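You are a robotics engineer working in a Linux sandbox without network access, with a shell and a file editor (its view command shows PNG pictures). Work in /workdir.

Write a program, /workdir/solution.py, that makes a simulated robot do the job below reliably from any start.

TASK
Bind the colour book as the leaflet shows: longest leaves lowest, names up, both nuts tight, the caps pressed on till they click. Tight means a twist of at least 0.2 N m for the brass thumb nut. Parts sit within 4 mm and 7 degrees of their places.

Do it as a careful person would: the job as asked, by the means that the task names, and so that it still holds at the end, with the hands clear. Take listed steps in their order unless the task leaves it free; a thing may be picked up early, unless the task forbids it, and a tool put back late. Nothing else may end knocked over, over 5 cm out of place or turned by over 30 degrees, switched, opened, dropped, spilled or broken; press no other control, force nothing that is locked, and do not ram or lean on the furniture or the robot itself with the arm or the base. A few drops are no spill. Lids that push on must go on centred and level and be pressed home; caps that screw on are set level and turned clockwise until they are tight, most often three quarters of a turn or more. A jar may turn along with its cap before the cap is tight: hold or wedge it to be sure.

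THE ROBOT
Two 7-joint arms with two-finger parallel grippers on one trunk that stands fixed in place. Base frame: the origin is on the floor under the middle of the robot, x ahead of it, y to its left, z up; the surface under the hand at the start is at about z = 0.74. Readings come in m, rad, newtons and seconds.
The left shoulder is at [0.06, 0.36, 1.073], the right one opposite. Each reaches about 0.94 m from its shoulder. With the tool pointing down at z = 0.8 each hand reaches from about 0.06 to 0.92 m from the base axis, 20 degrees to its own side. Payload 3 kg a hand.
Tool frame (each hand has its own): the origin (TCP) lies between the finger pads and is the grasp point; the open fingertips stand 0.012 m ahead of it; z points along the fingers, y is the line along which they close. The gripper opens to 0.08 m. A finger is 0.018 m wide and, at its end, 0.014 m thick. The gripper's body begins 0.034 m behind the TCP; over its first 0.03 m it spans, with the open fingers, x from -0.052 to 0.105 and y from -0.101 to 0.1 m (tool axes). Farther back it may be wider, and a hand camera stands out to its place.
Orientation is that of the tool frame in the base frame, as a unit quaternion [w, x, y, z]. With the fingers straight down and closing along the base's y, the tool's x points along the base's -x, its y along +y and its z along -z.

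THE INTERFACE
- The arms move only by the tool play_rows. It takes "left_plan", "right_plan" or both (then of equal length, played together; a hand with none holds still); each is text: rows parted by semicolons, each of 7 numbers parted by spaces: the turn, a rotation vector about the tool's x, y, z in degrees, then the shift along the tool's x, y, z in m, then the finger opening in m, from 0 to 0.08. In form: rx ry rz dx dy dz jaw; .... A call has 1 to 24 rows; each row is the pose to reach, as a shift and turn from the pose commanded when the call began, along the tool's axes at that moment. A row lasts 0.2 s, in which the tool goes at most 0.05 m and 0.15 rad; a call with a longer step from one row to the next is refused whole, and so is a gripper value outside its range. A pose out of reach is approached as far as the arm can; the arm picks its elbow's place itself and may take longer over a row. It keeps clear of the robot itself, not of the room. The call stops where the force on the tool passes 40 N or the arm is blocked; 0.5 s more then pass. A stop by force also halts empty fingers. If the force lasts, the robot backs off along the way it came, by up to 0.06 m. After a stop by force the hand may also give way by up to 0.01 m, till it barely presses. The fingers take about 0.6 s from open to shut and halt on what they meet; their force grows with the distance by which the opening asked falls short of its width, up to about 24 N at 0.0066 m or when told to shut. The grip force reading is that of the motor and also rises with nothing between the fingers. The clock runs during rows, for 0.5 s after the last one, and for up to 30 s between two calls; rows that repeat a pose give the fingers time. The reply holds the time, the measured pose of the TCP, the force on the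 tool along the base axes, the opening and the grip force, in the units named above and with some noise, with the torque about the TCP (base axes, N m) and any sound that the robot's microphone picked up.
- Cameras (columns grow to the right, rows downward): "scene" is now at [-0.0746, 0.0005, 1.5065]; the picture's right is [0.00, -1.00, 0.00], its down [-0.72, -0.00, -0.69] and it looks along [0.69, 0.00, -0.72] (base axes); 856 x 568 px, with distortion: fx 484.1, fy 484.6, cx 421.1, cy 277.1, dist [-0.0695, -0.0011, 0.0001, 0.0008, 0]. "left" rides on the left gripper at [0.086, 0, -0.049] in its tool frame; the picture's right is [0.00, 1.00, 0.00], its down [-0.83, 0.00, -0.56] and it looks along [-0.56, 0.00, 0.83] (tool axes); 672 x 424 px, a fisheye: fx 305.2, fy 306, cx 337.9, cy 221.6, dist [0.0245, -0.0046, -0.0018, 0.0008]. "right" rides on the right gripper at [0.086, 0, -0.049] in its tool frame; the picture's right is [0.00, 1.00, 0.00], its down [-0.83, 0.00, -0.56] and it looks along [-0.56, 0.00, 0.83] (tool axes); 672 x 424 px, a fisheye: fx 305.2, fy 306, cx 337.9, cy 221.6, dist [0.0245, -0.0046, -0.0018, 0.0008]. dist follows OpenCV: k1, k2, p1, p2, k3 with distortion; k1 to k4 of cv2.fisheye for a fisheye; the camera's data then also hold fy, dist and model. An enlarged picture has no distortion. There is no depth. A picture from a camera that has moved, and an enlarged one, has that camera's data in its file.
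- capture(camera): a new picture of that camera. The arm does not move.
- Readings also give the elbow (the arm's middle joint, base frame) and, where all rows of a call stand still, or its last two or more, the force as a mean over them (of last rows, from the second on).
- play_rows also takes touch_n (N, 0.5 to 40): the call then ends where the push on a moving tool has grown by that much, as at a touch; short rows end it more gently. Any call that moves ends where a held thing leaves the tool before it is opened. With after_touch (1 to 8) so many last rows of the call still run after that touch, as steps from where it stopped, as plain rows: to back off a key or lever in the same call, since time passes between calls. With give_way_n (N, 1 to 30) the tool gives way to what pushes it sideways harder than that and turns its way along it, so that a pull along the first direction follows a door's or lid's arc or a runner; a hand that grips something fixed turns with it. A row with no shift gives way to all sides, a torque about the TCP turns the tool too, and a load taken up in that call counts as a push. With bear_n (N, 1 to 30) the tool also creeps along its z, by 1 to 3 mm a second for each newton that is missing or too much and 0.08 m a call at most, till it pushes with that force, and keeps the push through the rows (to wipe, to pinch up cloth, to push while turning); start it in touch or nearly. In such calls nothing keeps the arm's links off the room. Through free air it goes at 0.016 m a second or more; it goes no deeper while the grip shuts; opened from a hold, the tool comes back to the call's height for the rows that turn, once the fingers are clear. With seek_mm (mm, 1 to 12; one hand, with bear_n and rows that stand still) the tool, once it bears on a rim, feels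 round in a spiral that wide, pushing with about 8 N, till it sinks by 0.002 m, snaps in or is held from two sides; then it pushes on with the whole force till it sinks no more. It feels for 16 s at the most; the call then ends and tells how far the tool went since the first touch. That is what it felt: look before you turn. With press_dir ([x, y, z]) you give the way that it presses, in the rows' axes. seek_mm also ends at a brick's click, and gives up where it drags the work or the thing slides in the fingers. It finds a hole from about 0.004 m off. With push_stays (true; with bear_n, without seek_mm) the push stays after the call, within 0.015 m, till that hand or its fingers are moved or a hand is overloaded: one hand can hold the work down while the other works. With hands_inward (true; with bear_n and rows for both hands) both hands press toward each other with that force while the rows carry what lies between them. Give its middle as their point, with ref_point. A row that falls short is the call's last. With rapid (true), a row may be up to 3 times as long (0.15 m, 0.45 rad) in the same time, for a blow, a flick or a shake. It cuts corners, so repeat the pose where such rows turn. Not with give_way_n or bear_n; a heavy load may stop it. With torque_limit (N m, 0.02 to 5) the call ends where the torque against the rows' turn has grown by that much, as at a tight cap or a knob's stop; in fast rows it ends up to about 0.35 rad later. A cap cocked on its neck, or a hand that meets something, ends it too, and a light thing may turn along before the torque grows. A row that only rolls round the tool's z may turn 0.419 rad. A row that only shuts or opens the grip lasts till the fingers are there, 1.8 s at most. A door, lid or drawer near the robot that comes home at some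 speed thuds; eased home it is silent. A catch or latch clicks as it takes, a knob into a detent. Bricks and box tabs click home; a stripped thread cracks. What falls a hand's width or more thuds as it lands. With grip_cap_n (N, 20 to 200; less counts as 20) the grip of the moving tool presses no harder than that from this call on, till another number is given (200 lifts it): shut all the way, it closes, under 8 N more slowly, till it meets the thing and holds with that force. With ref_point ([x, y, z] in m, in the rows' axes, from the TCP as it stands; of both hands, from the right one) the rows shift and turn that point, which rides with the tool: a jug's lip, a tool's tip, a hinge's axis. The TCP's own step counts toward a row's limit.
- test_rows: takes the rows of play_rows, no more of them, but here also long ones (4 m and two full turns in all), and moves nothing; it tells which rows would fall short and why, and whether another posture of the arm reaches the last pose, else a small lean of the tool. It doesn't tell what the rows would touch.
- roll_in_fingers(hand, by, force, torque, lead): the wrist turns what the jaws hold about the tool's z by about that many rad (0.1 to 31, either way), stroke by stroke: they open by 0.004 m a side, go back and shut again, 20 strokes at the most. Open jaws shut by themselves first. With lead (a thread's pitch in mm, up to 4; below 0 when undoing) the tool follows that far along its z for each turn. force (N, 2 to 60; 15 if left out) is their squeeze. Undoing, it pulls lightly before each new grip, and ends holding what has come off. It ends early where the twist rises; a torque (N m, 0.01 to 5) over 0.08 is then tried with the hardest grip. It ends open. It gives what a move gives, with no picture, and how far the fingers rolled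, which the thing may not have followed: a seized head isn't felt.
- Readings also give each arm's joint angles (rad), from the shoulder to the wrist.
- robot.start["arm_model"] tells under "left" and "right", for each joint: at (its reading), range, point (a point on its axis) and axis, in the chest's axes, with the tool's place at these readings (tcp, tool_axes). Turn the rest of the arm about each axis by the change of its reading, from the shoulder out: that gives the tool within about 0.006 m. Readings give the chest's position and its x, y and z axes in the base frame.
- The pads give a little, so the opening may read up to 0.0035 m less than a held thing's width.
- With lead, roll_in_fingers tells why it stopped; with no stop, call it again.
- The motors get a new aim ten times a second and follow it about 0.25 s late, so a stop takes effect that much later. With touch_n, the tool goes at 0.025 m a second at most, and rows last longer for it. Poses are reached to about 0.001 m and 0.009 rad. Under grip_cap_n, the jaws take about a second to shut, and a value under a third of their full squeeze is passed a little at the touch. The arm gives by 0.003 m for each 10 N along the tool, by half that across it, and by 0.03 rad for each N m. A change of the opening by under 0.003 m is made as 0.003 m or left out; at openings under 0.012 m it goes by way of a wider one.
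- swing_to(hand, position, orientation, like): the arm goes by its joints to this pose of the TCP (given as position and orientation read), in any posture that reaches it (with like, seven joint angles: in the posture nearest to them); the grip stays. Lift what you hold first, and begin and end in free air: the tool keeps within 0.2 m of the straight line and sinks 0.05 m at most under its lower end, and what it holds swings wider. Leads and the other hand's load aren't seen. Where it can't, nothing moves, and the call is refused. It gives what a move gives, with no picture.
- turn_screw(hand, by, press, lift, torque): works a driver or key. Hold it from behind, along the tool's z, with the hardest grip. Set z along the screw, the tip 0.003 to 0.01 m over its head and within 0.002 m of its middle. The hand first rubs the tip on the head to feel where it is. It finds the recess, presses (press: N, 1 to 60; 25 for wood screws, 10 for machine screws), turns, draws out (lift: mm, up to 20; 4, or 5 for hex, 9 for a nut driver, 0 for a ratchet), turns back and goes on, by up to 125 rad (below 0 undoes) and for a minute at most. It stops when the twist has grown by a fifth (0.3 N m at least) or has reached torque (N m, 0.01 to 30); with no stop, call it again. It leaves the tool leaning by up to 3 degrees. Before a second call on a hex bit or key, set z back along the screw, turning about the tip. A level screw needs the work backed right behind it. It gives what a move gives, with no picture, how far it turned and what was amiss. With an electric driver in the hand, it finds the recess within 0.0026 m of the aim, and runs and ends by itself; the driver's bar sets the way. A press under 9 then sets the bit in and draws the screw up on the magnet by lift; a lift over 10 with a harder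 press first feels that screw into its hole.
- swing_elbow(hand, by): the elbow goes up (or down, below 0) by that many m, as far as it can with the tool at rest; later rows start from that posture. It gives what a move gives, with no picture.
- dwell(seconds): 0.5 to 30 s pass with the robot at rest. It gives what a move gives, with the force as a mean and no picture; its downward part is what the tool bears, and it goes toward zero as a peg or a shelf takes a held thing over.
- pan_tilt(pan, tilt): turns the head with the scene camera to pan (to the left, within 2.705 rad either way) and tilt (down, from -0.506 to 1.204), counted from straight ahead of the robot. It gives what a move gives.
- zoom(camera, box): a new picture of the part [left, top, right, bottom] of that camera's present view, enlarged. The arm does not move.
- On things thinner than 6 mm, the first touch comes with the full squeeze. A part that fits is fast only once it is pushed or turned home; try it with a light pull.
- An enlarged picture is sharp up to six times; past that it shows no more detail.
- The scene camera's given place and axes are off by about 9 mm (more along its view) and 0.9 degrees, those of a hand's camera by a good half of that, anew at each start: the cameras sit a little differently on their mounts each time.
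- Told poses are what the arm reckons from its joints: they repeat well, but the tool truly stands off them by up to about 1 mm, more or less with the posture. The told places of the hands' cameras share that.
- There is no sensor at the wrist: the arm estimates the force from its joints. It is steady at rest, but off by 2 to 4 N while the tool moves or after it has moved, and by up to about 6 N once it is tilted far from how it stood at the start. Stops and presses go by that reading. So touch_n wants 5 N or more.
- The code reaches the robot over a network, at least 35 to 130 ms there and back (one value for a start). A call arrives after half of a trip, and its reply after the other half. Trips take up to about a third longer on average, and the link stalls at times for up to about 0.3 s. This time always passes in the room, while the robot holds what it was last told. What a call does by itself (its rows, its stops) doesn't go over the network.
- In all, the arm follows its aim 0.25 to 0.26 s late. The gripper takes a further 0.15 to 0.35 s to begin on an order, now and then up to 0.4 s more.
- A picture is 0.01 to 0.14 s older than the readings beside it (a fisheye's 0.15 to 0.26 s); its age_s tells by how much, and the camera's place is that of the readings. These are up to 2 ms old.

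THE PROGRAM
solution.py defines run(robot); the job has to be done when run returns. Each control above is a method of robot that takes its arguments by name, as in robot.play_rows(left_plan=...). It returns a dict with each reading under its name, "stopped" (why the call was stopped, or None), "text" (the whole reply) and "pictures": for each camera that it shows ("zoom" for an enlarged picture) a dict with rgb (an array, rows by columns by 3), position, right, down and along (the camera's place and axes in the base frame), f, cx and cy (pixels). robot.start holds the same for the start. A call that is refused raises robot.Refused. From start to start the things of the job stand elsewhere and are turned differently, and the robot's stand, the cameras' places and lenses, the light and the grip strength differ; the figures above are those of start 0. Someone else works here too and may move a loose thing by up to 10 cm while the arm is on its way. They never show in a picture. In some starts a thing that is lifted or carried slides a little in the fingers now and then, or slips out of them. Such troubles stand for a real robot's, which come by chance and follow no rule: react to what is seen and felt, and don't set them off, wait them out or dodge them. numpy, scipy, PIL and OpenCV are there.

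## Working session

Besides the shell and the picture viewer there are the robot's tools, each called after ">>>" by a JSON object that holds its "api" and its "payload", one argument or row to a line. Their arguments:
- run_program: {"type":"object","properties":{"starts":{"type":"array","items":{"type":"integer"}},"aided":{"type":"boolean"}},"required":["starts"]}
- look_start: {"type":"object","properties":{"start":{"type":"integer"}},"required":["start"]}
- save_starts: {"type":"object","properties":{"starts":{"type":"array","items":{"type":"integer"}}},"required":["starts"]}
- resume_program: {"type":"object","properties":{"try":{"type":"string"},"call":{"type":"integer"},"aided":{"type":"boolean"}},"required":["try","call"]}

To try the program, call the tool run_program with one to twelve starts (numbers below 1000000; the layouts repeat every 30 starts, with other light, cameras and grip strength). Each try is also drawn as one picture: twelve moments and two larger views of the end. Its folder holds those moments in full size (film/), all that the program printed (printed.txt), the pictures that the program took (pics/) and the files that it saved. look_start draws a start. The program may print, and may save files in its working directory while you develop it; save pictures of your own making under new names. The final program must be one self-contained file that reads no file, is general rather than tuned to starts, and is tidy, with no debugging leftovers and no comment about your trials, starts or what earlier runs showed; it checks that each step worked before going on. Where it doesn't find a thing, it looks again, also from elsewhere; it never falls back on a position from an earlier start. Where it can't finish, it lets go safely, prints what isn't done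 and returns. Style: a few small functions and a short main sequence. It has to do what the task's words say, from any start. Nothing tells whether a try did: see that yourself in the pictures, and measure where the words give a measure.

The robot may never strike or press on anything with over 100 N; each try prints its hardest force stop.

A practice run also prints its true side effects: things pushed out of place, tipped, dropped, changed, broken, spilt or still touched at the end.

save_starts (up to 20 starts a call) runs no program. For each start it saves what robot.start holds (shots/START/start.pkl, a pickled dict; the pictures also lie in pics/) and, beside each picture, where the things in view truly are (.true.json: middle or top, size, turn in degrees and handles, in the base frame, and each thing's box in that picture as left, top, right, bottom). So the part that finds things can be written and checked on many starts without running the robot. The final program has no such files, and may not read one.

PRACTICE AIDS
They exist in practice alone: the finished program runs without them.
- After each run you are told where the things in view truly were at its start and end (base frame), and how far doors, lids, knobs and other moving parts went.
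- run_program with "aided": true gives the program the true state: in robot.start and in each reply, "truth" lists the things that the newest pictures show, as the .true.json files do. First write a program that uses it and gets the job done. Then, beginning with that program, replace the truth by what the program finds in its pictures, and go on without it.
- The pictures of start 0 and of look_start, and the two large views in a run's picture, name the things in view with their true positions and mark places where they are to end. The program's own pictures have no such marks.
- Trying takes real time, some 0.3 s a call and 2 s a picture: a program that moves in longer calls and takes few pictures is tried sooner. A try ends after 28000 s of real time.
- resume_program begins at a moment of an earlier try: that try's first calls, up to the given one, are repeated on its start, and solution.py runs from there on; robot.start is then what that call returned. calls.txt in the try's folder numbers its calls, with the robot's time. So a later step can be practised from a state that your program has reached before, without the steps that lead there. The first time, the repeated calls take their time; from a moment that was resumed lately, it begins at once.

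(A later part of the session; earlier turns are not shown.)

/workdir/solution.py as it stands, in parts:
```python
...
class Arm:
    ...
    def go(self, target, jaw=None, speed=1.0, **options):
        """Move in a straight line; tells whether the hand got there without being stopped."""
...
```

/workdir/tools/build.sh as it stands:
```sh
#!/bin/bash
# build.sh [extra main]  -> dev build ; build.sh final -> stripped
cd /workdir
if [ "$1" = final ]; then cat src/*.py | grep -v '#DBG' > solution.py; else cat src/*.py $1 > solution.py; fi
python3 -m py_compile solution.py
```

```bash
cd /workdir
tools/build.sh final; awk 'length>120{print FNR": "$0}' solution.py; tools/build.sh
```

```text
(no output)
```

>>> {"api": "run_program", "payload": {
  "starts": [67,39,78,30,31,49,72,70,71,73,76,68]
}}

```text
start 67: the program ran to its end; ended at 1578 s after 1006 calls; force stops 0; side effects: none; picture: runs/070_start67/film.png
truly, at the start (base frame, m): clay shade leaf middle [0.796, 0.322, 0.759], turned -90.0 degrees; sage shade leaf middle [0.653, 0.322, 0.759], turned -90.0 degrees; pine shade leaf middle [0.781, 0.248, 0.759], turned -90.0 degrees; mist shade leaf middle [0.638, 0.248, 0.759], turned -90.0 degrees; peach shade leaf middle [0.819, 0.174, 0.759], turned -90.0 degrees; brick shade leaf middle [0.676, 0.174, 0.759], turned -90.0 degrees; moss shade leaf middle [0.804, 0.1, 0.759], turned -90.0 degrees; amber shade leaf middle [0.661, 0.1, 0.759], turned -90.0 degrees; willow shade leaf middle [0.818, -0.16, 0.759], turned -90.0 degrees; ivy shade leaf middle [0.675, -0.16, 0.759], turned -90.0 degrees; rust shade leaf middle [0.781, -0.234, 0.759], turned -90.0 degrees; shell shade leaf middle [0.638, -0.234, 0.759], turned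 -90.0 degrees; fern shade leaf middle [0.796, -0.308, 0.759], turned -90.0 degrees; apricot shade leaf middle [0.653, -0.308, 0.759], turned -90.0 degrees; clamp bar middle [0.588, -0.03, 0.76], turned -90.0 degrees; brass thumb nut middle [0.766, -0.49, 0.747], turned 140.0 degrees
truly, at the end (base frame, m): clay shade leaf middle [0.732, -0.068, 0.773], turned -91.0 degrees; sage shade leaf middle [0.747, 0.004, 0.783], turned -90.0 degrees; pine shade leaf middle [0.718, 0.005, 0.763], turned -90.0 degrees; mist shade leaf middle [0.762, 0.005, 0.793], turned -90.0 degrees; peach shade leaf middle [0.754, -0.068, 0.788], turned -90.0 degrees; brick shade leaf middle [0.724, -0.067, 0.768], turned -91.0 degrees; moss shade leaf middle [0.74, 0.004, 0.778], turned -90.0 degrees; amber shade leaf middle [0.74, -0.067, 0.778], turned -91.0 degrees; willow shade leaf middle [0.756, 0.004, 0.788], turned -90.0 degrees; ivy shade leaf middle [0.726, 0.004, 0.768], turned -90.0 degrees; rust shade leaf middle [0.717, -0.067, 0.763], turned -90.0 degrees; shell shade leaf middle [0.762, -0.068, 0.793], turned -90.0 degrees; fern shade leaf middle [0.732, 0.005, 0.773], turned -90.0 degrees; apricot shade leaf middle [0.747, -0.068, 0.783], turned -90.0 degrees; clamp bar middle [0.781, -0.031, 0.799], turned -90.0 degrees; brass thumb nut middle [0.781, -0.079, 0.81], turned 170.0 degrees
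Trouble: a nut is no longer where it was.
The book is bound.

start 39: the program ran to its end; ended at 1851 s after 1094 calls; force stops 0; side effects: none; picture: runs/070_start39/film.png
truly, at the start (base frame, m): clay shade leaf middle [0.796, 0.422, 0.759], turned -90.0 degrees; sage shade leaf middle [0.653, 0.422, 0.759], turned -90.0 degrees; pine shade leaf middle [0.781, 0.348, 0.759], turned -90.0 degrees; mist shade leaf middle [0.638, 0.348, 0.759], turned -90.0 degrees; peach shade leaf middle [0.819, 0.274, 0.759], turned -90.0 degrees; brick shade leaf middle [0.676, 0.274, 0.759], turned -90.0 degrees; moss shade leaf middle [0.804, 0.2, 0.759], turned -90.0 degrees; amber shade leaf middle [0.661, 0.2, 0.759], turned -90.0 degrees; willow shade leaf middle [0.818, -0.06, 0.759], turned -90.0 degrees; ivy shade leaf middle [0.675, -0.06, 0.759], turned -90.0 degrees; rust shade leaf middle [0.781, -0.134, 0.759], turned -90.0 degrees; shell shade leaf middle [0.638, -0.134, 0.759], turned -90.0 degrees; fern shade leaf middle [0.796, -0.208, 0.759], turned -90.0 degrees; apricot shade leaf middle [0.653, -0.208, 0.759], turned -90.0 degrees; clamp bar middle [0.588, 0.07, 0.76], turned -90.0 degrees; brass thumb nut middle [0.75, -0.377, 0.747], turned -163.0 degrees
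truly, at the end (base frame, m): clay shade leaf middle [0.732, 0.033, 0.773], turned -90.0 degrees; sage shade leaf middle [0.748, 0.105, 0.783], turned -90.0 degrees; pine shade leaf middle [0.718, 0.104, 0.763], turned -90.0 degrees; mist shade leaf middle [0.763, 0.104, 0.793], turned -90.0 degrees; peach shade leaf middle [0.754, 0.032, 0.788], turned -90.0 degrees; brick shade leaf middle [0.725, 0.033, 0.768], turned -90.0 degrees; moss shade leaf middle [0.741, 0.105, 0.778], turned -90.0 degrees; amber shade leaf middle [0.74, 0.033, 0.778], turned -91.0 degrees; willow shade leaf middle [0.756, 0.105, 0.788], turned -90.0 degrees; ivy shade leaf middle [0.725, 0.105, 0.768], turned -90.0 degrees; rust shade leaf middle [0.718, 0.033, 0.763], turned -90.0 degrees; shell shade leaf middle [0.762, 0.031, 0.793], turned -89.0 degrees; fern shade leaf middle [0.733, 0.105, 0.773], turned -90.0 degrees; apricot shade leaf middle [0.747, 0.032, 0.783], turned -90.0 degrees; clamp bar middle [0.781, 0.068, 0.799], turned -91.0 degrees; brass thumb nut middle [0.782, 0.116, 0.81], turned -19.0 degrees
The book is bound.

start 78: the program ran to its end; ended at 1585 s after 1039 calls; force stops 0; side effects: none; picture: runs/070_start78/film.png
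truly, at the start (base frame, m): clay shade leaf middle [0.796, 0.472, 0.759], turned -90.0 degrees; sage shade leaf middle [0.653, 0.472, 0.759], turned -90.0 degrees; pine shade leaf middle [0.781, 0.398, 0.759], turned -90.0 degrees; mist shade leaf middle [0.638, 0.398, 0.759], turned -90.0 degrees; peach shade leaf middle [0.819, 0.324, 0.759], turned -90.0 degrees; brick shade leaf middle [0.676, 0.324, 0.759], turned -90.0 degrees; moss shade leaf middle [0.804, 0.25, 0.759], turned -90.0 degrees; amber shade leaf middle [0.661, 0.25, 0.759], turned -90.0 degrees; willow shade leaf middle [0.818, -0.01, 0.759], turned -90.0 degrees; ivy shade leaf middle [0.675, -0.01, 0.759], turned -90.0 degrees; rust shade leaf middle [0.781, -0.084, 0.759], turned -90.0 degrees; shell shade leaf middle [0.638, -0.084, 0.759], turned -90.0 degrees; fern shade leaf middle [0.796, -0.158, 0.759], turned -90.0 degrees; apricot shade leaf middle [0.653, -0.158, 0.759], turned -90.0 degrees; clamp bar middle [0.588, 0.12, 0.76], turned -90.0 degrees; brass thumb nut middle [0.541, -0.267, 0.75], turned -107.0 degrees
truly, at the end (base frame, m): clay shade leaf middle [0.733, 0.084, 0.773], turned -90.0 degrees; sage shade leaf middle [0.749, 0.156, 0.783], turned -90.0 degrees; pine shade leaf middle [0.719, 0.156, 0.763], turned -90.0 degrees; mist shade leaf middle [0.763, 0.156, 0.793], turned -90.0 degrees; peach shade leaf middle [0.756, 0.083, 0.788], turned -90.0 degrees; brick shade leaf middle [0.725, 0.084, 0.768], turned -91.0 degrees; moss shade leaf middle [0.741, 0.155, 0.778], turned -90.0 degrees; amber shade leaf middle [0.74, 0.083, 0.778], turned -90.0 degrees; willow shade leaf middle [0.756, 0.156, 0.788], turned -90.0 degrees; ivy shade leaf middle [0.726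, 0.155, 0.768], turned -90.0 degrees; rust shade leaf middle [0.718, 0.084, 0.763], turned -90.0 degrees; shell shade leaf middle [0.762, 0.083, 0.793], turned -90.0 degrees; fern shade leaf middle [0.733, 0.156, 0.773], turned -90.0 degrees; apricot shade leaf middle [0.747, 0.083, 0.783], turned -90.0 degrees; clamp bar middle [0.781, 0.119, 0.799], turned -90.0 degrees; brass thumb nut middle [0.782, 0.168, 0.81], turned 131.0 degrees
The book is bound.

start 30: the program ran to its end; ended at 1575 s after 1000 calls; force stops 0; side effects: none; picture: runs/070_start30/film.png
truly, at the start (base frame, m): clay shade leaf middle [0.796, 0.372, 0.759], turned -90.0 degrees; sage shade leaf middle [0.653, 0.372, 0.759], turned -90.0 degrees; pine shade leaf middle [0.781, 0.298, 0.759], turned -90.0 degrees; mist shade leaf middle [0.638, 0.298, 0.759], turned -90.0 degrees; peach shade leaf middle [0.819, 0.224, 0.759], turned -90.0 degrees; brick shade leaf middle [0.676, 0.224, 0.759], turned -90.0 degrees; moss shade leaf middle [0.804, 0.15, 0.759], turned -90.0 degrees; amber shade leaf middle [0.661, 0.15, 0.759], turned -90.0 degrees; willow shade leaf middle [0.819, -0.11, 0.759], turned -90.0 degrees; ivy shade leaf middle [0.676, -0.11, 0.759], turned -90.0 degrees; rust shade leaf middle [0.781, -0.184, 0.759], turned -90.0 degrees; shell shade leaf middle [0.638, -0.184, 0.759], turned -90.0 degrees; fern shade leaf middle [0.796, -0.258, 0.759], turned -90.0 degrees; apricot shade leaf middle [0.653, -0.258, 0.759], turned -90.0 degrees; clamp bar middle [0.588, 0.02, 0.76], turned -90.0 degrees; brass thumb nut middle [0.747, -0.371, 0.756], turned 157.0 degrees
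truly, at the end (base frame, m): clay shade leaf middle [0.734, -0.017, 0.773], turned -90.0 degrees; sage shade leaf middle [0.748, 0.056, 0.783], turned -89.0 degrees; pine shade leaf middle [0.718, 0.055, 0.763], turned -89.0 degrees; mist shade leaf middle [0.763, 0.056, 0.793], turned -89.0 degrees; peach shade leaf middle [0.756, -0.017, 0.788], turned -89.0 degrees; brick shade leaf middle [0.726, -0.016, 0.768], turned -90.0 degrees; moss shade leaf middle [0.74, 0.055, 0.778], turned -89.0 degrees; amber shade leaf middle [0.741, -0.016, 0.778], turned -90.0 degrees; willow shade leaf middle [0.755, 0.055, 0.788], turned -89.0 degrees; ivy shade leaf middle [0.726, 0.055, 0.768], turned -89.0 degrees; rust shade leaf middle [0.719, -0.016, 0.763], turned -90.0 degrees; shell shade leaf middle [0.763, -0.016, 0.793], turned -89.0 degrees; fern shade leaf middle [0.733, 0.055, 0.773], turned -89.0 degrees; apricot shade leaf middle [0.749, -0.016, 0.783], turned -89.0 degrees; clamp bar middle [0.782, 0.02, 0.799], turned -90.0 degrees; brass thumb nut middle [0.782, 0.069, 0.81], turned -25.0 degrees
The book is bound.

start 31: the program ran to its end; ended at 1444 s after 962 calls; force stops 0; side effects: none; picture: runs/070_start31/film.png
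truly, at the start (base frame, m): clay shade leaf middle [0.796, 0.322, 0.759], turned -90.0 degrees; sage shade leaf middle [0.653, 0.322, 0.759], turned -90.0 degrees; pine shade leaf middle [0.781, 0.248, 0.759], turned -90.0 degrees; mist shade leaf middle [0.638, 0.248, 0.759], turned -90.0 degrees; peach shade leaf middle [0.819, 0.174, 0.759], turned -90.0 degrees; brick shade leaf middle [0.676, 0.174, 0.759], turned -90.0 degrees; moss shade leaf middle [0.804, 0.1, 0.759], turned -90.0 degrees; amber shade leaf middle [0.661, 0.1, 0.759], turned -90.0 degrees; willow shade leaf middle [0.818, -0.16, 0.759], turned -90.0 degrees; ivy shade leaf middle [0.675, -0.16, 0.759], turned -90.0 degrees; rust shade leaf middle [0.781, -0.234, 0.759], turned -90.0 degrees; shell shade leaf middle [0.638, -0.234, 0.759], turned -90.0 degrees; fern shade leaf middle [0.796, -0.308, 0.759], turned -90.0 degrees; apricot shade leaf middle [0.653, -0.308, 0.759], turned -90.0 degrees; clamp bar middle [0.588, -0.03, 0.76], turned -90.0 degrees; brass thumb nut middle [0.754, -0.488, 0.747], turned -30.0 degrees
truly, at the end (base frame, m): clay shade leaf middle [0.733, -0.066, 0.773], turned -90.0 degrees; sage shade leaf middle [0.747, 0.006, 0.783], turned -90.0 degrees; pine shade leaf middle [0.717, 0.005, 0.763], turned -90.0 degrees; mist shade leaf middle [0.762, 0.006, 0.793], turned -90.0 degrees; peach shade leaf middle [0.755, -0.066, 0.788], turned -90.0 degrees; brick shade leaf middle [0.725, -0.066, 0.768], turned -90.0 degrees; moss shade leaf middle [0.74, 0.006, 0.778], turned -90.0 degrees; amber shade leaf middle [0.74, -0.066, 0.778], turned -90.0 degrees; willow shade leaf middle [0.755, 0.006, 0.788], turned -89.0 degrees; ivy shade leaf middle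 [0.725, 0.006, 0.768], turned -90.0 degrees; rust shade leaf middle [0.718, -0.066, 0.763], turned -90.0 degrees; shell shade leaf middle [0.762, -0.067, 0.793], turned -89.0 degrees; fern shade leaf middle [0.732, 0.006, 0.773], turned -90.0 degrees; apricot shade leaf middle [0.748, -0.066, 0.783], turned -90.0 degrees; clamp bar middle [0.781, -0.029, 0.799], turned -89.0 degrees; brass thumb nut middle [0.781, 0.018, 0.81], turned -72.0 degrees
The book is bound.

start 49: the program ran to its end; ended at 1677 s after 1031 calls; force stops 0; side effects: none; picture: runs/070_start49/film.png
truly, at the start (base frame, m): clay shade leaf middle [0.796, 0.372, 0.759], turned -90.0 degrees; sage shade leaf middle [0.653, 0.372, 0.759], turned -90.0 degrees; pine shade leaf middle [0.781, 0.298, 0.759], turned -90.0 degrees; mist shade leaf middle [0.638, 0.298, 0.759], turned -90.0 degrees; peach shade leaf middle [0.819, 0.224, 0.759], turned -90.0 degrees; brick shade leaf middle [0.676, 0.224, 0.759], turned -90.0 degrees; moss shade leaf middle [0.804, 0.15, 0.759], turned -90.0 degrees; amber shade leaf middle [0.661, 0.15, 0.759], turned -90.0 degrees; willow shade leaf middle [0.818, -0.11, 0.759], turned -90.0 degrees; ivy shade leaf middle [0.675, -0.11, 0.759], turned -90.0 degrees; rust shade leaf middle [0.781, -0.184, 0.759], turned -90.0 degrees; shell shade leaf middle [0.638, -0.184, 0.759], turned -90.0 degrees; fern shade leaf middle [0.796, -0.258, 0.759], turned -90.0 degrees; apricot shade leaf middle [0.653, -0.258, 0.759], turned -90.0 degrees; clamp bar middle [0.588, 0.02, 0.76], turned -90.0 degrees; brass thumb nut middle [0.786, -0.345, 0.756], turned -77.0 degrees
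truly, at the end (base frame, m): clay shade leaf middle [0.733, -0.017, 0.773], turned -90.0 degrees; sage shade leaf middle [0.747, 0.055, 0.783], turned -91.0 degrees; pine shade leaf middle [0.718, 0.055, 0.763], turned -90.0 degrees; mist shade leaf middle [0.762, 0.055, 0.793], turned -89.0 degrees; peach shade leaf middle [0.754, -0.018, 0.788], turned -90.0 degrees; brick shade leaf middle [0.726, -0.017, 0.768], turned -90.0 degrees; moss shade leaf middle [0.74, 0.055, 0.778], turned -89.0 degrees; amber shade leaf middle [0.74, -0.017, 0.778], turned -91.0 degrees; willow shade leaf middle [0.755, 0.055, 0.788], turned -89.0 degrees; ivy shade leaf middle [0.725, 0.055, 0.768], turned -90.0 degrees; rust shade leaf middle [0.718, -0.017, 0.763], turned -90.0 degrees; shell shade leaf middle [0.762, -0.018, 0.793], turned -89.0 degrees; fern shade leaf middle [0.732, 0.055, 0.773], turned -90.0 degrees; apricot shade leaf middle [0.747, -0.017, 0.783], turned -90.0 degrees; clamp bar middle [0.782, 0.019, 0.799], turned -90.0 degrees; brass thumb nut middle [0.782, -0.029, 0.81], turned -106.0 degrees
Trouble: a nut is no longer where it was.
While the left hand stands clear: the left hand does not get to [ 0.564 -0.225  0.93 ].
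While the left hand stands clear: the left hand does not get to [ 0.564 -0.225  0.93 ].
While the left hand stands clear: the left hand does not get to [ 0.564 -0.225  0.93 ].
The book is bound.

start 72: the program ran to its end; ended at 1527 s after 988 calls; force stops 0; side effects: none; picture: runs/070_start72/film.png
truly, at the start (base frame, m): clay shade leaf middle [0.796, 0.372, 0.759], turned -90.0 degrees; sage shade leaf middle [0.653, 0.372, 0.759], turned -90.0 degrees; pine shade leaf middle [0.781, 0.298, 0.759], turned -90.0 degrees; mist shade leaf middle [0.638, 0.298, 0.759], turned -90.0 degrees; peach shade leaf middle [0.819, 0.224, 0.759], turned -90.0 degrees; brick shade leaf middle [0.676, 0.224, 0.759], turned -90.0 degrees; moss shade leaf middle [0.804, 0.15, 0.759], turned -90.0 degrees; amber shade leaf middle [0.661, 0.15, 0.759], turned -90.0 degrees; willow shade leaf middle [0.818, -0.11, 0.759], turned -90.0 degrees; ivy shade leaf middle [0.675, -0.11, 0.759], turned -90.0 degrees; rust shade leaf middle [0.781, -0.184, 0.759], turned -90.0 degrees; shell shade leaf middle [0.638, -0.184, 0.759], turned -90.0 degrees; fern shade leaf middle [0.796, -0.258, 0.759], turned -90.0 degrees; apricot shade leaf middle [0.653, -0.258, 0.759], turned -90.0 degrees; clamp bar middle [0.588, 0.02, 0.76], turned -90.0 degrees; brass thumb nut middle [0.537, -0.274, 0.752], turned -95.0 degrees
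truly, at the end (base frame, m): clay shade leaf middle [0.733, -0.017, 0.773], turned -91.0 degrees; sage shade leaf middle [0.749, 0.055, 0.783], turned -90.0 degrees; pine shade leaf middle [0.718, 0.055, 0.763], turned -89.0 degrees; mist shade leaf middle [0.763, 0.055, 0.793], turned -90.0 degrees; peach shade leaf middle [0.755, -0.017, 0.788], turned -90.0 degrees; brick shade leaf middle [0.725, -0.016, 0.768], turned -91.0 degrees; moss shade leaf middle [0.741, 0.055, 0.778], turned -90.0 degrees; amber shade leaf middle [0.741, -0.017, 0.778], turned -90.0 degrees; willow shade leaf middle [0.756, 0.055, 0.788], turned -90.0 degrees; ivy shade leaf middle [0.726, 0.055, 0.768], turned -90.0 degrees; rust shade leaf middle [0.718, -0.017, 0.763], turned -90.0 degrees; shell shade leaf middle [0.762, -0.018, 0.793], turned -89.0 degrees; fern shade leaf middle [0.733, 0.055, 0.773], turned -90.0 degrees; apricot shade leaf middle [0.747, -0.017, 0.783], turned -90.0 degrees; clamp bar middle [0.782, 0.019, 0.799], turned -90.0 degrees; brass thumb nut middle [0.782, 0.067, 0.81], turned 154.0 degrees
The book is bound.

start 70: the program ran to its end; ended at 1510 s after 982 calls; force stops 0; side effects: none; picture: runs/070_start70/film.png
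truly, at the start (base frame, m): clay shade leaf middle [0.796, 0.322, 0.759], turned -90.0 degrees; sage shade leaf middle [0.653, 0.322, 0.759], turned -90.0 degrees; pine shade leaf middle [0.781, 0.248, 0.759], turned -90.0 degrees; mist shade leaf middle [0.638, 0.248, 0.759], turned -90.0 degrees; peach shade leaf middle [0.819, 0.174, 0.759], turned -90.0 degrees; brick shade leaf middle [0.676, 0.174, 0.759], turned -90.0 degrees; moss shade leaf middle [0.804, 0.1, 0.759], turned -90.0 degrees; amber shade leaf middle [0.661, 0.1, 0.759], turned -90.0 degrees; willow shade leaf middle [0.818, -0.16, 0.759], turned -90.0 degrees; ivy shade leaf middle [0.675, -0.16, 0.759], turned -90.0 degrees; rust shade leaf middle [0.781, -0.234, 0.759], turned -90.0 degrees; shell shade leaf middle [0.638, -0.234, 0.759], turned -90.0 degrees; fern shade leaf middle [0.796, -0.308, 0.759], turned -90.0 degrees; apricot shade leaf middle [0.653, -0.308, 0.759], turned -90.0 degrees; clamp bar middle [0.588, -0.03, 0.76], turned -90.0 degrees; brass thumb nut middle [0.575, -0.376, 0.756], turned 63.0 degrees
truly, at the end (base frame, m): clay shade leaf middle [0.734, -0.067, 0.773], turned -90.0 degrees; sage shade leaf middle [0.748, 0.005, 0.783], turned -90.0 degrees; pine shade leaf middle [0.719, 0.005, 0.763], turned -90.0 degrees; mist shade leaf middle [0.763, 0.005, 0.793], turned -90.0 degrees; peach shade leaf middle [0.755, -0.068, 0.788], turned -89.0 degrees; brick shade leaf middle [0.726, -0.066, 0.768], turned -90.0 degrees; moss shade leaf middle [0.741, 0.005, 0.778], turned -90.0 degrees; amber shade leaf middle [0.741, -0.066, 0.778], turned -90.0 degrees; willow shade leaf middle [0.756, 0.005, 0.788], turned -90.0 degrees; ivy shade leaf middle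 [0.726, 0.005, 0.768], turned -90.0 degrees; rust shade leaf middle [0.718, -0.066, 0.763], turned -90.0 degrees; shell shade leaf middle [0.763, -0.067, 0.793], turned -89.0 degrees; fern shade leaf middle [0.733, 0.005, 0.773], turned -90.0 degrees; apricot shade leaf middle [0.748, -0.067, 0.783], turned -90.0 degrees; clamp bar middle [0.783, -0.031, 0.799], turned -90.0 degrees; brass thumb nut middle [0.782, -0.078, 0.81], turned 28.0 degrees
The book is bound.

start 71: the program ran to its end; ended at 1570 s after 1005 calls; force stops 0; side effects: none; picture: runs/070_start71/film.png
truly, at the start (base frame, m): clay shade leaf middle [0.796, 0.372, 0.759], turned -90.0 degrees; sage shade leaf middle [0.653, 0.372, 0.759], turned -90.0 degrees; pine shade leaf middle [0.781, 0.298, 0.759], turned -90.0 degrees; mist shade leaf middle [0.638, 0.298, 0.759], turned -90.0 degrees; peach shade leaf middle [0.819, 0.224, 0.759], turned -90.0 degrees; brick shade leaf middle [0.676, 0.224, 0.759], turned -90.0 degrees; moss shade leaf middle [0.804, 0.15, 0.759], turned -90.0 degrees; amber shade leaf middle [0.661, 0.15, 0.759], turned -90.0 degrees; willow shade leaf middle [0.818, -0.11, 0.759], turned -90.0 degrees; ivy shade leaf middle [0.675, -0.11, 0.759], turned -90.0 degrees; rust shade leaf middle [0.781, -0.184, 0.759], turned -90.0 degrees; shell shade leaf middle [0.638, -0.184, 0.759], turned -90.0 degrees; fern shade leaf middle [0.796, -0.258, 0.759], turned -90.0 degrees; apricot shade leaf middle [0.653, -0.258, 0.759], turned -90.0 degrees; clamp bar middle [0.588, 0.02, 0.76], turned -90.0 degrees; brass thumb nut middle [0.899, -0.196, 0.75], turned 74.0 degrees
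truly, at the end (base frame, m): clay shade leaf middle [0.735, -0.016, 0.773], turned -89.0 degrees; sage shade leaf middle [0.748, 0.056, 0.783], turned -89.0 degrees; pine shade leaf middle [0.719, 0.055, 0.763], turned -89.0 degrees; mist shade leaf middle [0.763, 0.056, 0.793], turned -89.0 degrees; peach shade leaf middle [0.757, -0.016, 0.788], turned -89.0 degrees; brick shade leaf middle [0.727, -0.016, 0.768], turned -89.0 degrees; moss shade leaf middle [0.741, 0.055, 0.778], turned -89.0 degrees; amber shade leaf middle [0.741, -0.016, 0.778], turned -90.0 degrees; willow shade leaf middle [0.756, 0.055, 0.788], turned -89.0 degrees; ivy shade leaf middle [0.726, 0.055, 0.768], turned -89.0 degrees; rust shade leaf middle [0.719, -0.016, 0.763], turned -89.0 degrees; shell shade leaf middle [0.763, -0.017, 0.793], turned -89.0 degrees; fern shade leaf middle [0.733, 0.055, 0.773], turned -89.0 degrees; apricot shade leaf middle [0.749, -0.016, 0.783], turned -90.0 degrees; clamp bar middle [0.783, 0.02, 0.799], turned -89.0 degrees; brass thumb nut middle [0.782, 0.068, 0.81], turned 168.0 degrees
The book is bound.

start 73: the program ran to its end; ended at 1567 s after 997 calls; force stops 0; side effects: none; picture: runs/070_start73/film.png
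truly, at the start (base frame, m): clay shade leaf middle [0.796, 0.372, 0.759], turned -90.0 degrees; sage shade leaf middle [0.653, 0.372, 0.759], turned -90.0 degrees; pine shade leaf middle [0.781, 0.298, 0.759], turned -90.0 degrees; mist shade leaf middle [0.638, 0.298, 0.759], turned -90.0 degrees; peach shade leaf middle [0.819, 0.224, 0.759], turned -90.0 degrees; brick shade leaf middle [0.675, 0.224, 0.759], turned -90.0 degrees; moss shade leaf middle [0.804, 0.15, 0.759], turned -90.0 degrees; amber shade leaf middle [0.661, 0.15, 0.759], turned -90.0 degrees; willow shade leaf middle [0.819, -0.11, 0.759], turned -90.0 degrees; ivy shade leaf middle [0.675, -0.11, 0.759], turned -90.0 degrees; rust shade leaf middle [0.781, -0.184, 0.759], turned -90.0 degrees; shell shade leaf middle [0.638, -0.184, 0.759], turned -90.0 degrees; fern shade leaf middle [0.796, -0.258, 0.759], turned -90.0 degrees; apricot shade leaf middle [0.653, -0.258, 0.759], turned -90.0 degrees; clamp bar middle [0.588, 0.02, 0.76], turned -90.0 degrees; brass thumb nut middle [0.898, -0.21, 0.751], turned -106.0 degrees
truly, at the end (base frame, m): clay shade leaf middle [0.732, -0.016, 0.773], turned -90.0 degrees; sage shade leaf middle [0.747, 0.055, 0.783], turned -90.0 degrees; pine shade leaf middle [0.718, 0.056, 0.763], turned -90.0 degrees; mist shade leaf middle [0.762, 0.055, 0.793], turned -90.0 degrees; peach shade leaf middle [0.755, -0.017, 0.788], turned -90.0 degrees; brick shade leaf middle [0.725, -0.016, 0.768], turned -91.0 degrees; moss shade leaf middle [0.74, 0.056, 0.778], turned -90.0 degrees; amber shade leaf middle [0.74, -0.016, 0.778], turned -91.0 degrees; willow shade leaf middle [0.755, 0.055, 0.788], turned -90.0 degrees; ivy shade leaf middle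 [0.725, 0.055, 0.768], turned -90.0 degrees; rust shade leaf middle [0.717, -0.016, 0.763], turned -91.0 degrees; shell shade leaf middle [0.762, -0.017, 0.793], turned -90.0 degrees; fern shade leaf middle [0.732, 0.055, 0.773], turned -90.0 degrees; apricot shade leaf middle [0.747, -0.016, 0.783], turned -90.0 degrees; clamp bar middle [0.781, 0.019, 0.799], turned -91.0 degrees; brass thumb nut middle [0.781, 0.067, 0.81], turned -32.0 degrees
The book is bound.

start 76: the program ran to its end; ended at 1449 s after 961 calls; force stops 0; side effects: none; picture: runs/070_start76/film.png
truly, at the start (base frame, m): clay shade leaf middle [0.796, 0.372, 0.759], turned -90.0 degrees; sage shade leaf middle [0.653, 0.372, 0.759], turned -90.0 degrees; pine shade leaf middle [0.781, 0.298, 0.759], turned -90.0 degrees; mist shade leaf middle [0.638, 0.298, 0.759], turned -90.0 degrees; peach shade leaf middle [0.819, 0.224, 0.759], turned -90.0 degrees; brick shade leaf middle [0.676, 0.224, 0.759], turned -90.0 degrees; moss shade leaf middle [0.804, 0.15, 0.759], turned -90.0 degrees; amber shade leaf middle [0.661, 0.15, 0.759], turned -90.0 degrees; willow shade leaf middle [0.818, -0.11, 0.759], turned -90.0 degrees; ivy shade leaf middle [0.675, -0.11, 0.759], turned -90.0 degrees; rust shade leaf middle [0.781, -0.184, 0.759], turned -90.0 degrees; shell shade leaf middle [0.638, -0.184, 0.759], turned -90.0 degrees; fern shade leaf middle [0.796, -0.258, 0.759], turned -90.0 degrees; apricot shade leaf middle [0.653, -0.258, 0.759], turned -90.0 degrees; clamp bar middle [0.588, 0.02, 0.76], turned -90.0 degrees; brass thumb nut middle [0.734, -0.419, 0.747], turned 98.0 degrees
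truly, at the end (base frame, m): clay shade leaf middle [0.732, -0.015, 0.773], turned -90.0 degrees; sage shade leaf middle [0.747, 0.056, 0.783], turned -90.0 degrees; pine shade leaf middle [0.718, 0.056, 0.763], turned -90.0 degrees; mist shade leaf middle [0.762, 0.057, 0.793], turned -90.0 degrees; peach shade leaf middle [0.754, -0.015, 0.788], turned -90.0 degrees; brick shade leaf middle [0.725, -0.015, 0.768], turned -91.0 degrees; moss shade leaf middle [0.741, 0.057, 0.778], turned -90.0 degrees; amber shade leaf middle [0.74, -0.016, 0.778], turned -90.0 degrees; willow shade leaf middle [0.755, 0.056, 0.788], turned -90.0 degrees; ivy shade leaf middle [0.726, 0.057, 0.768], turned -90.0 degrees; rust shade leaf middle [0.717, -0.015, 0.763], turned -90.0 degrees; shell shade leaf middle [0.762, -0.016, 0.793], turned -90.0 degrees; fern shade leaf middle [0.733, 0.056, 0.773], turned -90.0 degrees; apricot shade leaf middle [0.747, -0.015, 0.783], turned -90.0 degrees; clamp bar middle [0.781, 0.02, 0.799], turned -91.0 degrees; brass thumb nut middle [0.781, -0.027, 0.81], turned 66.0 degrees
The book is bound.

start 68: the program ran to its end; ended at 1538 s after 1009 calls; force stops 1, the hardest at 40 N; side effects: none; picture: runs/070_start68/film.png
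truly, at the start (base frame, m): clay shade leaf middle [0.796, 0.322, 0.759], turned -90.0 degrees; sage shade leaf middle [0.653, 0.322, 0.759], turned -90.0 degrees; pine shade leaf middle [0.781, 0.248, 0.759], turned -90.0 degrees; mist shade leaf middle [0.638, 0.248, 0.759], turned -90.0 degrees; peach shade leaf middle [0.819, 0.174, 0.759], turned -90.0 degrees; brick shade leaf middle [0.676, 0.174, 0.759], turned -90.0 degrees; moss shade leaf middle [0.804, 0.1, 0.759], turned -90.0 degrees; amber shade leaf middle [0.661, 0.1, 0.759], turned -90.0 degrees; willow shade leaf middle [0.818, -0.16, 0.759], turned -90.0 degrees; ivy shade leaf middle [0.675, -0.16, 0.759], turned -90.0 degrees; rust shade leaf middle [0.781, -0.234, 0.759], turned -90.0 degrees; shell shade leaf middle [0.638, -0.234, 0.759], turned -90.0 degrees; fern shade leaf middle [0.796, -0.308, 0.759], turned -90.0 degrees; apricot shade leaf middle [0.653, -0.308, 0.759], turned -90.0 degrees; clamp bar middle [0.588, -0.03, 0.76], turned -90.0 degrees; brass thumb nut middle [0.798, -0.364, 0.756], turned 178.0 degrees
truly, at the end (base frame, m): clay shade leaf middle [0.733, -0.066, 0.773], turned -90.0 degrees; sage shade leaf middle [0.747, 0.006, 0.783], turned -90.0 degrees; pine shade leaf middle [0.718, 0.006, 0.763], turned -90.0 degrees; mist shade leaf middle [0.762, 0.006, 0.793], turned -89.0 degrees; peach shade leaf middle [0.755, -0.066, 0.788], turned -89.0 degrees; brick shade leaf middle [0.726, -0.066, 0.768], turned -90.0 degrees; moss shade leaf middle [0.74, 0.006, 0.778], turned -89.0 degrees; amber shade leaf middle [0.741, -0.066, 0.778], turned -90.0 degrees; willow shade leaf middle [0.756, 0.006, 0.788], turned -89.0 degrees; ivy shade leaf middle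 [0.725, 0.006, 0.768], turned -90.0 degrees; rust shade leaf middle [0.719, -0.066, 0.763], turned -90.0 degrees; shell shade leaf middle [0.763, -0.066, 0.793], turned -89.0 degrees; fern shade leaf middle [0.733, 0.006, 0.773], turned -90.0 degrees; apricot shade leaf middle [0.748, -0.066, 0.783], turned -90.0 degrees; clamp bar middle [0.782, -0.029, 0.799], turned -89.0 degrees; brass thumb nut middle [0.782, -0.077, 0.81], turned 139.0 degrees
The book is bound.
```

```bash
cd /workdir; n=$(grep -a -n "no longer where" runs/070_start49/log.txt | head -1 | cut -d: -f1); sed -n "$((n-8)),$((n+26))p" runs/070_start49/log.txt | cut -c1-250
```

```text
    r 5 err [ 0.  -0.1  0.1] 0.0 0.0 at [ 0.7822 -0.0286  0.9301] 0 22 -0.1 f [ 1.3 -1.7 -1.1] w 0.0354 0.0 j [ 0.6  0.8 -0.2  1.4 -0.   0.6 -2.6] 757.2   
    r 14 err [-0.4  0.1  0.2] -0.0 -0.2 at [ 0.6196 -0.4599  0.9802] -40 10 -0.1 f [ 0.2 -0.7 -0.7] w 0.0354 0.1 j [ 0.3  0.1 -0.5  2.2 -0.   0.7 -2.6] 760.7   
   swing [ 0.62   -0.4601  0.9802] [-40.0521   9.8429  -0.199 ] [-0.082, 0.113, -0.08, 2.222, -0.131, 0.665, -2.506] 762.3 None
hold left nut [ 0.5658 -0.2239  0.7596] 3.7 1 [45. 33.  0.] -0.1050174640465238 [-0.004 -0.     0.008]
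    l 19 err [-1.3  0.2  0.4] 0.0 -0.3 at [ 0.5638 -0.2244  0.8704] 45 33 0.2 f [ 2.6 -1.1  1.4] w 0.0392 0.2 j [ 1.5  1.4 -1.1  0.9  0.5  1.3 -1.5] 769.0   
    l 5 err [-0.6  0.1  0.4] 0.2 0.1 at [ 0.5645 -0.2245  0.7989] 45 33 -0.3 f [ 2.8 -0.2  1.4] w 0.0392 0.0 j [ 1.4  1.5 -1.   0.8  0.5  1.2 -1.5] 770.6   
  shot 108
fit_part nut [ 0.5678 -0.2252  0.7596] tilt 25 to -56 score 0.22
TROUBLE a nut is no longer where it was
    l 2 err [-0.5 -0.   0.3] -0.0 0.1 at [ 0.5644 -0.2246  0.7989] 45 33 -0.2 f [ 2.7 -0.3  1.4] w 0.0462 0.1 j [ 1.4  1.5 -1.   0.8  0.5  1.2 -1.5] 772.5   
   SHORT ['left hand out of reach, approached as far as the arm can: row 3 (row 3: the arm would meet the other arm; short by 0.038 m and 0.0 rad)']
    l 6 err [ -0.9  -0.8 -59. ] -0.0 -0.0 at [ 0.5635 -0.2254  0.871 ] 45 33 -0.3 f [ 3.8 -1.6  1. ] w 0.0462 0.0 j [ 1.5  1.4 -1.1  0.9  0.5  1.3 -1.5] 773.9  out of reach 
   SHORT ['left hand out of reach, approached as far as the arm can: row 1 (row 1: the arm would meet the other arm; short by 0.015 m and 0.0 rad)']
    l 5 err [  0.4   0.2 -59.5] 0.0 0.0 at [ 0.5639 -0.2252  0.8705] 45 33 -0.2 f [ 3.6 -1.4  2. ] w 0.0462 0.1 j [ 1.5  1.4 -1.1  0.9  0.5  1.3 -1.5] 774.7  out of reach 
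   SHORT ['left hand out of reach, approached as far as the arm can: row 1 (row 1: the arm would meet the other arm; short by 0.015 m and 0.0 rad)']
    l 5 err [  0.    0.  -59.5] 0.0 0.0 at [ 0.5639 -0.2252  0.8705] 45 33 -0.2 f [ 3.7 -1.5  2.1] w 0.0462 0.1 j [ 1.5  1.4 -1.1  0.9  0.5  1.3 -1.5] 775.6  out of reach 
MOUNT nut [0.     0.048  0.0565] [ 0.5645 -0.2245  0.7605]
    l 10 err [ 1.2 -0.4 -0.5] -0.2 0.2 at [0.7395 0.0263 0.8695] 0 28 -0.2 f [ 1.1 -2.2  0. ] w 0.0462 0.0 j [ 1.1  0.9 -0.7  1.6  0.6  0.4 -3. ] 778.2   
    l 4 err [ 0.4 -0.  -0.3] -0.2 0.1 at [0.7387 0.0267 0.8383] 0 28 -0.2 f [ 2.7 -2.7  0.5] w 0.0462 0.0 j [ 1.1  1.  -0.7  1.6  0.7  0.3 -3. ] 779.6   
  shot 109
contrast 0.88
fit_board [0.7817 0.0197 0.7614] -0.22 96 0.95
    l 5 err [ 0.5 -0.2  0. ] 0.1 0.1 at [0.7831 0.0675 0.8519] 0 22 0.1 f [ 1.4 -1.1 -0.3] w 0.0352 0.1 j [ 0.9  1.  -0.6  1.5  0.6  0.5 -3. ] 781.8   
  shot 110
fit_part nut [0.7823 0.071  0.8068] tilt 0 to 0 score 0.27
   on post None
    l 5 err [ 0.2 -0.1 -0.4] -0.1 -0.6 at [0.7833 0.0674 0.9296] 0 22 0.2 f [ 1.  -2.4 -0.6] w 0.0352 0.1 j [ 1.   0.9 -0.7  1.5  0.6  0.7 -3. ] 784.0   
    l 13 err [0.  0.4 1.1] -0.2 0.1 at [0.62   0.4604 0.9811] 40 10 -0.1 f [ 1.5 -1.9 -0.2] w 0.0352 0.1 j [ 1.1  0.4 -1.3  2.2  0.4  0.7 -2.9] 787.2   
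   swing [0.6195 0.4604 0.9804] [40.0197 10.1938 -0.1718] [-0.098, 0.108, -0.065, 2.229, -0.133, 0.654, -2.506] 790.0 None
    r 9 err [ 0.3 -0.  -1. ] 0.0 0.2 at [ 0.5871 -0.2295  0.899 ] 0 28 0.1 f [ 1.7 -1.1 -1.2] w 0.0801 0.1 j [ 0.3  0.2 -0.2  2.4 -1.1  0.  -1.9] 792.4   
  shot 111
    r 8 err [ 0.5 -0.1  0.1] -0.2 0.2 at [ 0.7873 -0.2296  0.9001] 0 28 0.1 f [ 1.1 -1.5 -0.1] w 0.0801 0.1 j [-0.   0.6  0.2  1.8 -0.6  0.3 -2.5] 794.8   
  shot 112
    r 8 err [-0.   0.1  0.6] -0.1 0.2 at [ 0.7868 -0.4094  0.9006] 0 28 0.1 f [ 2.4 -1.9 -0.5] w 0.0801 0.0 j [-0.4  0.6  0.3  1.8 -0.5  0.2 -2.9] 797.2   
  shot 113
```

```bash
cd /workdir && grep -a -n "stopped" runs/070_start68/log.txt | grep -a -v touch_n | cut -c1-300; n=$(grep -a -n "stopped" runs/070_start68/log.txt | grep -a -v touch_n | head -1 | cut -d: -f1); sed -n "$((n-14)),$((n+8))p" runs/070_start68/log.txt | cut -c1-230
```

```text
sed: invalid option -- '1'
Usage: sed [OPTION]... {script-only-if-no-other-script} [input-file]...

  -n, --quiet, --silent
                 suppress automatic printing of pattern space
      --debug
                 annotate program execution
  -e script, --expression=script
                 add the script to the commands to be executed
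  -f script-file, --file=script-file
                 add the contents of script-file to the commands to be executed
  --follow-symlinks
                 follow symlinks when processing in place
  -i[SUFFIX], --in-place[=SUFFIX]
                 edit files in place (makes backup if SUFFIX supplied)
  -l N, --line-length=N
                 specify the desired line-wrap length for the 'l' command
  --posix
                 disable all GNU extensions.
  -E, -r, --regexp-extended
                 use extended regular expressions in the script
                 (for portability use POSIX -E).
  -s, --separate
                 consider files as separate rather than as a single,
                 continuous long stream.
      --sandbox
                 operate in sandbox mode (disable e/r/w commands).
  -u, --unbuffered
                 load minimal amounts of data from the input files and flush
                 the output buffers more often
  -z, --null-data
                 separate lines by NUL characters
      --help     display this help and exit
      --version  output version information and exit

If no -e, --expression, -f, or --file option is given, then the first
non-option argument is taken as the sed script to interpret.  All
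remaining arguments are names of input files; if no input files are
specified, then the standard input is read.

GNU sed home page: <https://www.gnu.org/software/sed/>.
General help using GNU software: <https://www.gnu.org/gethelp/>.
```

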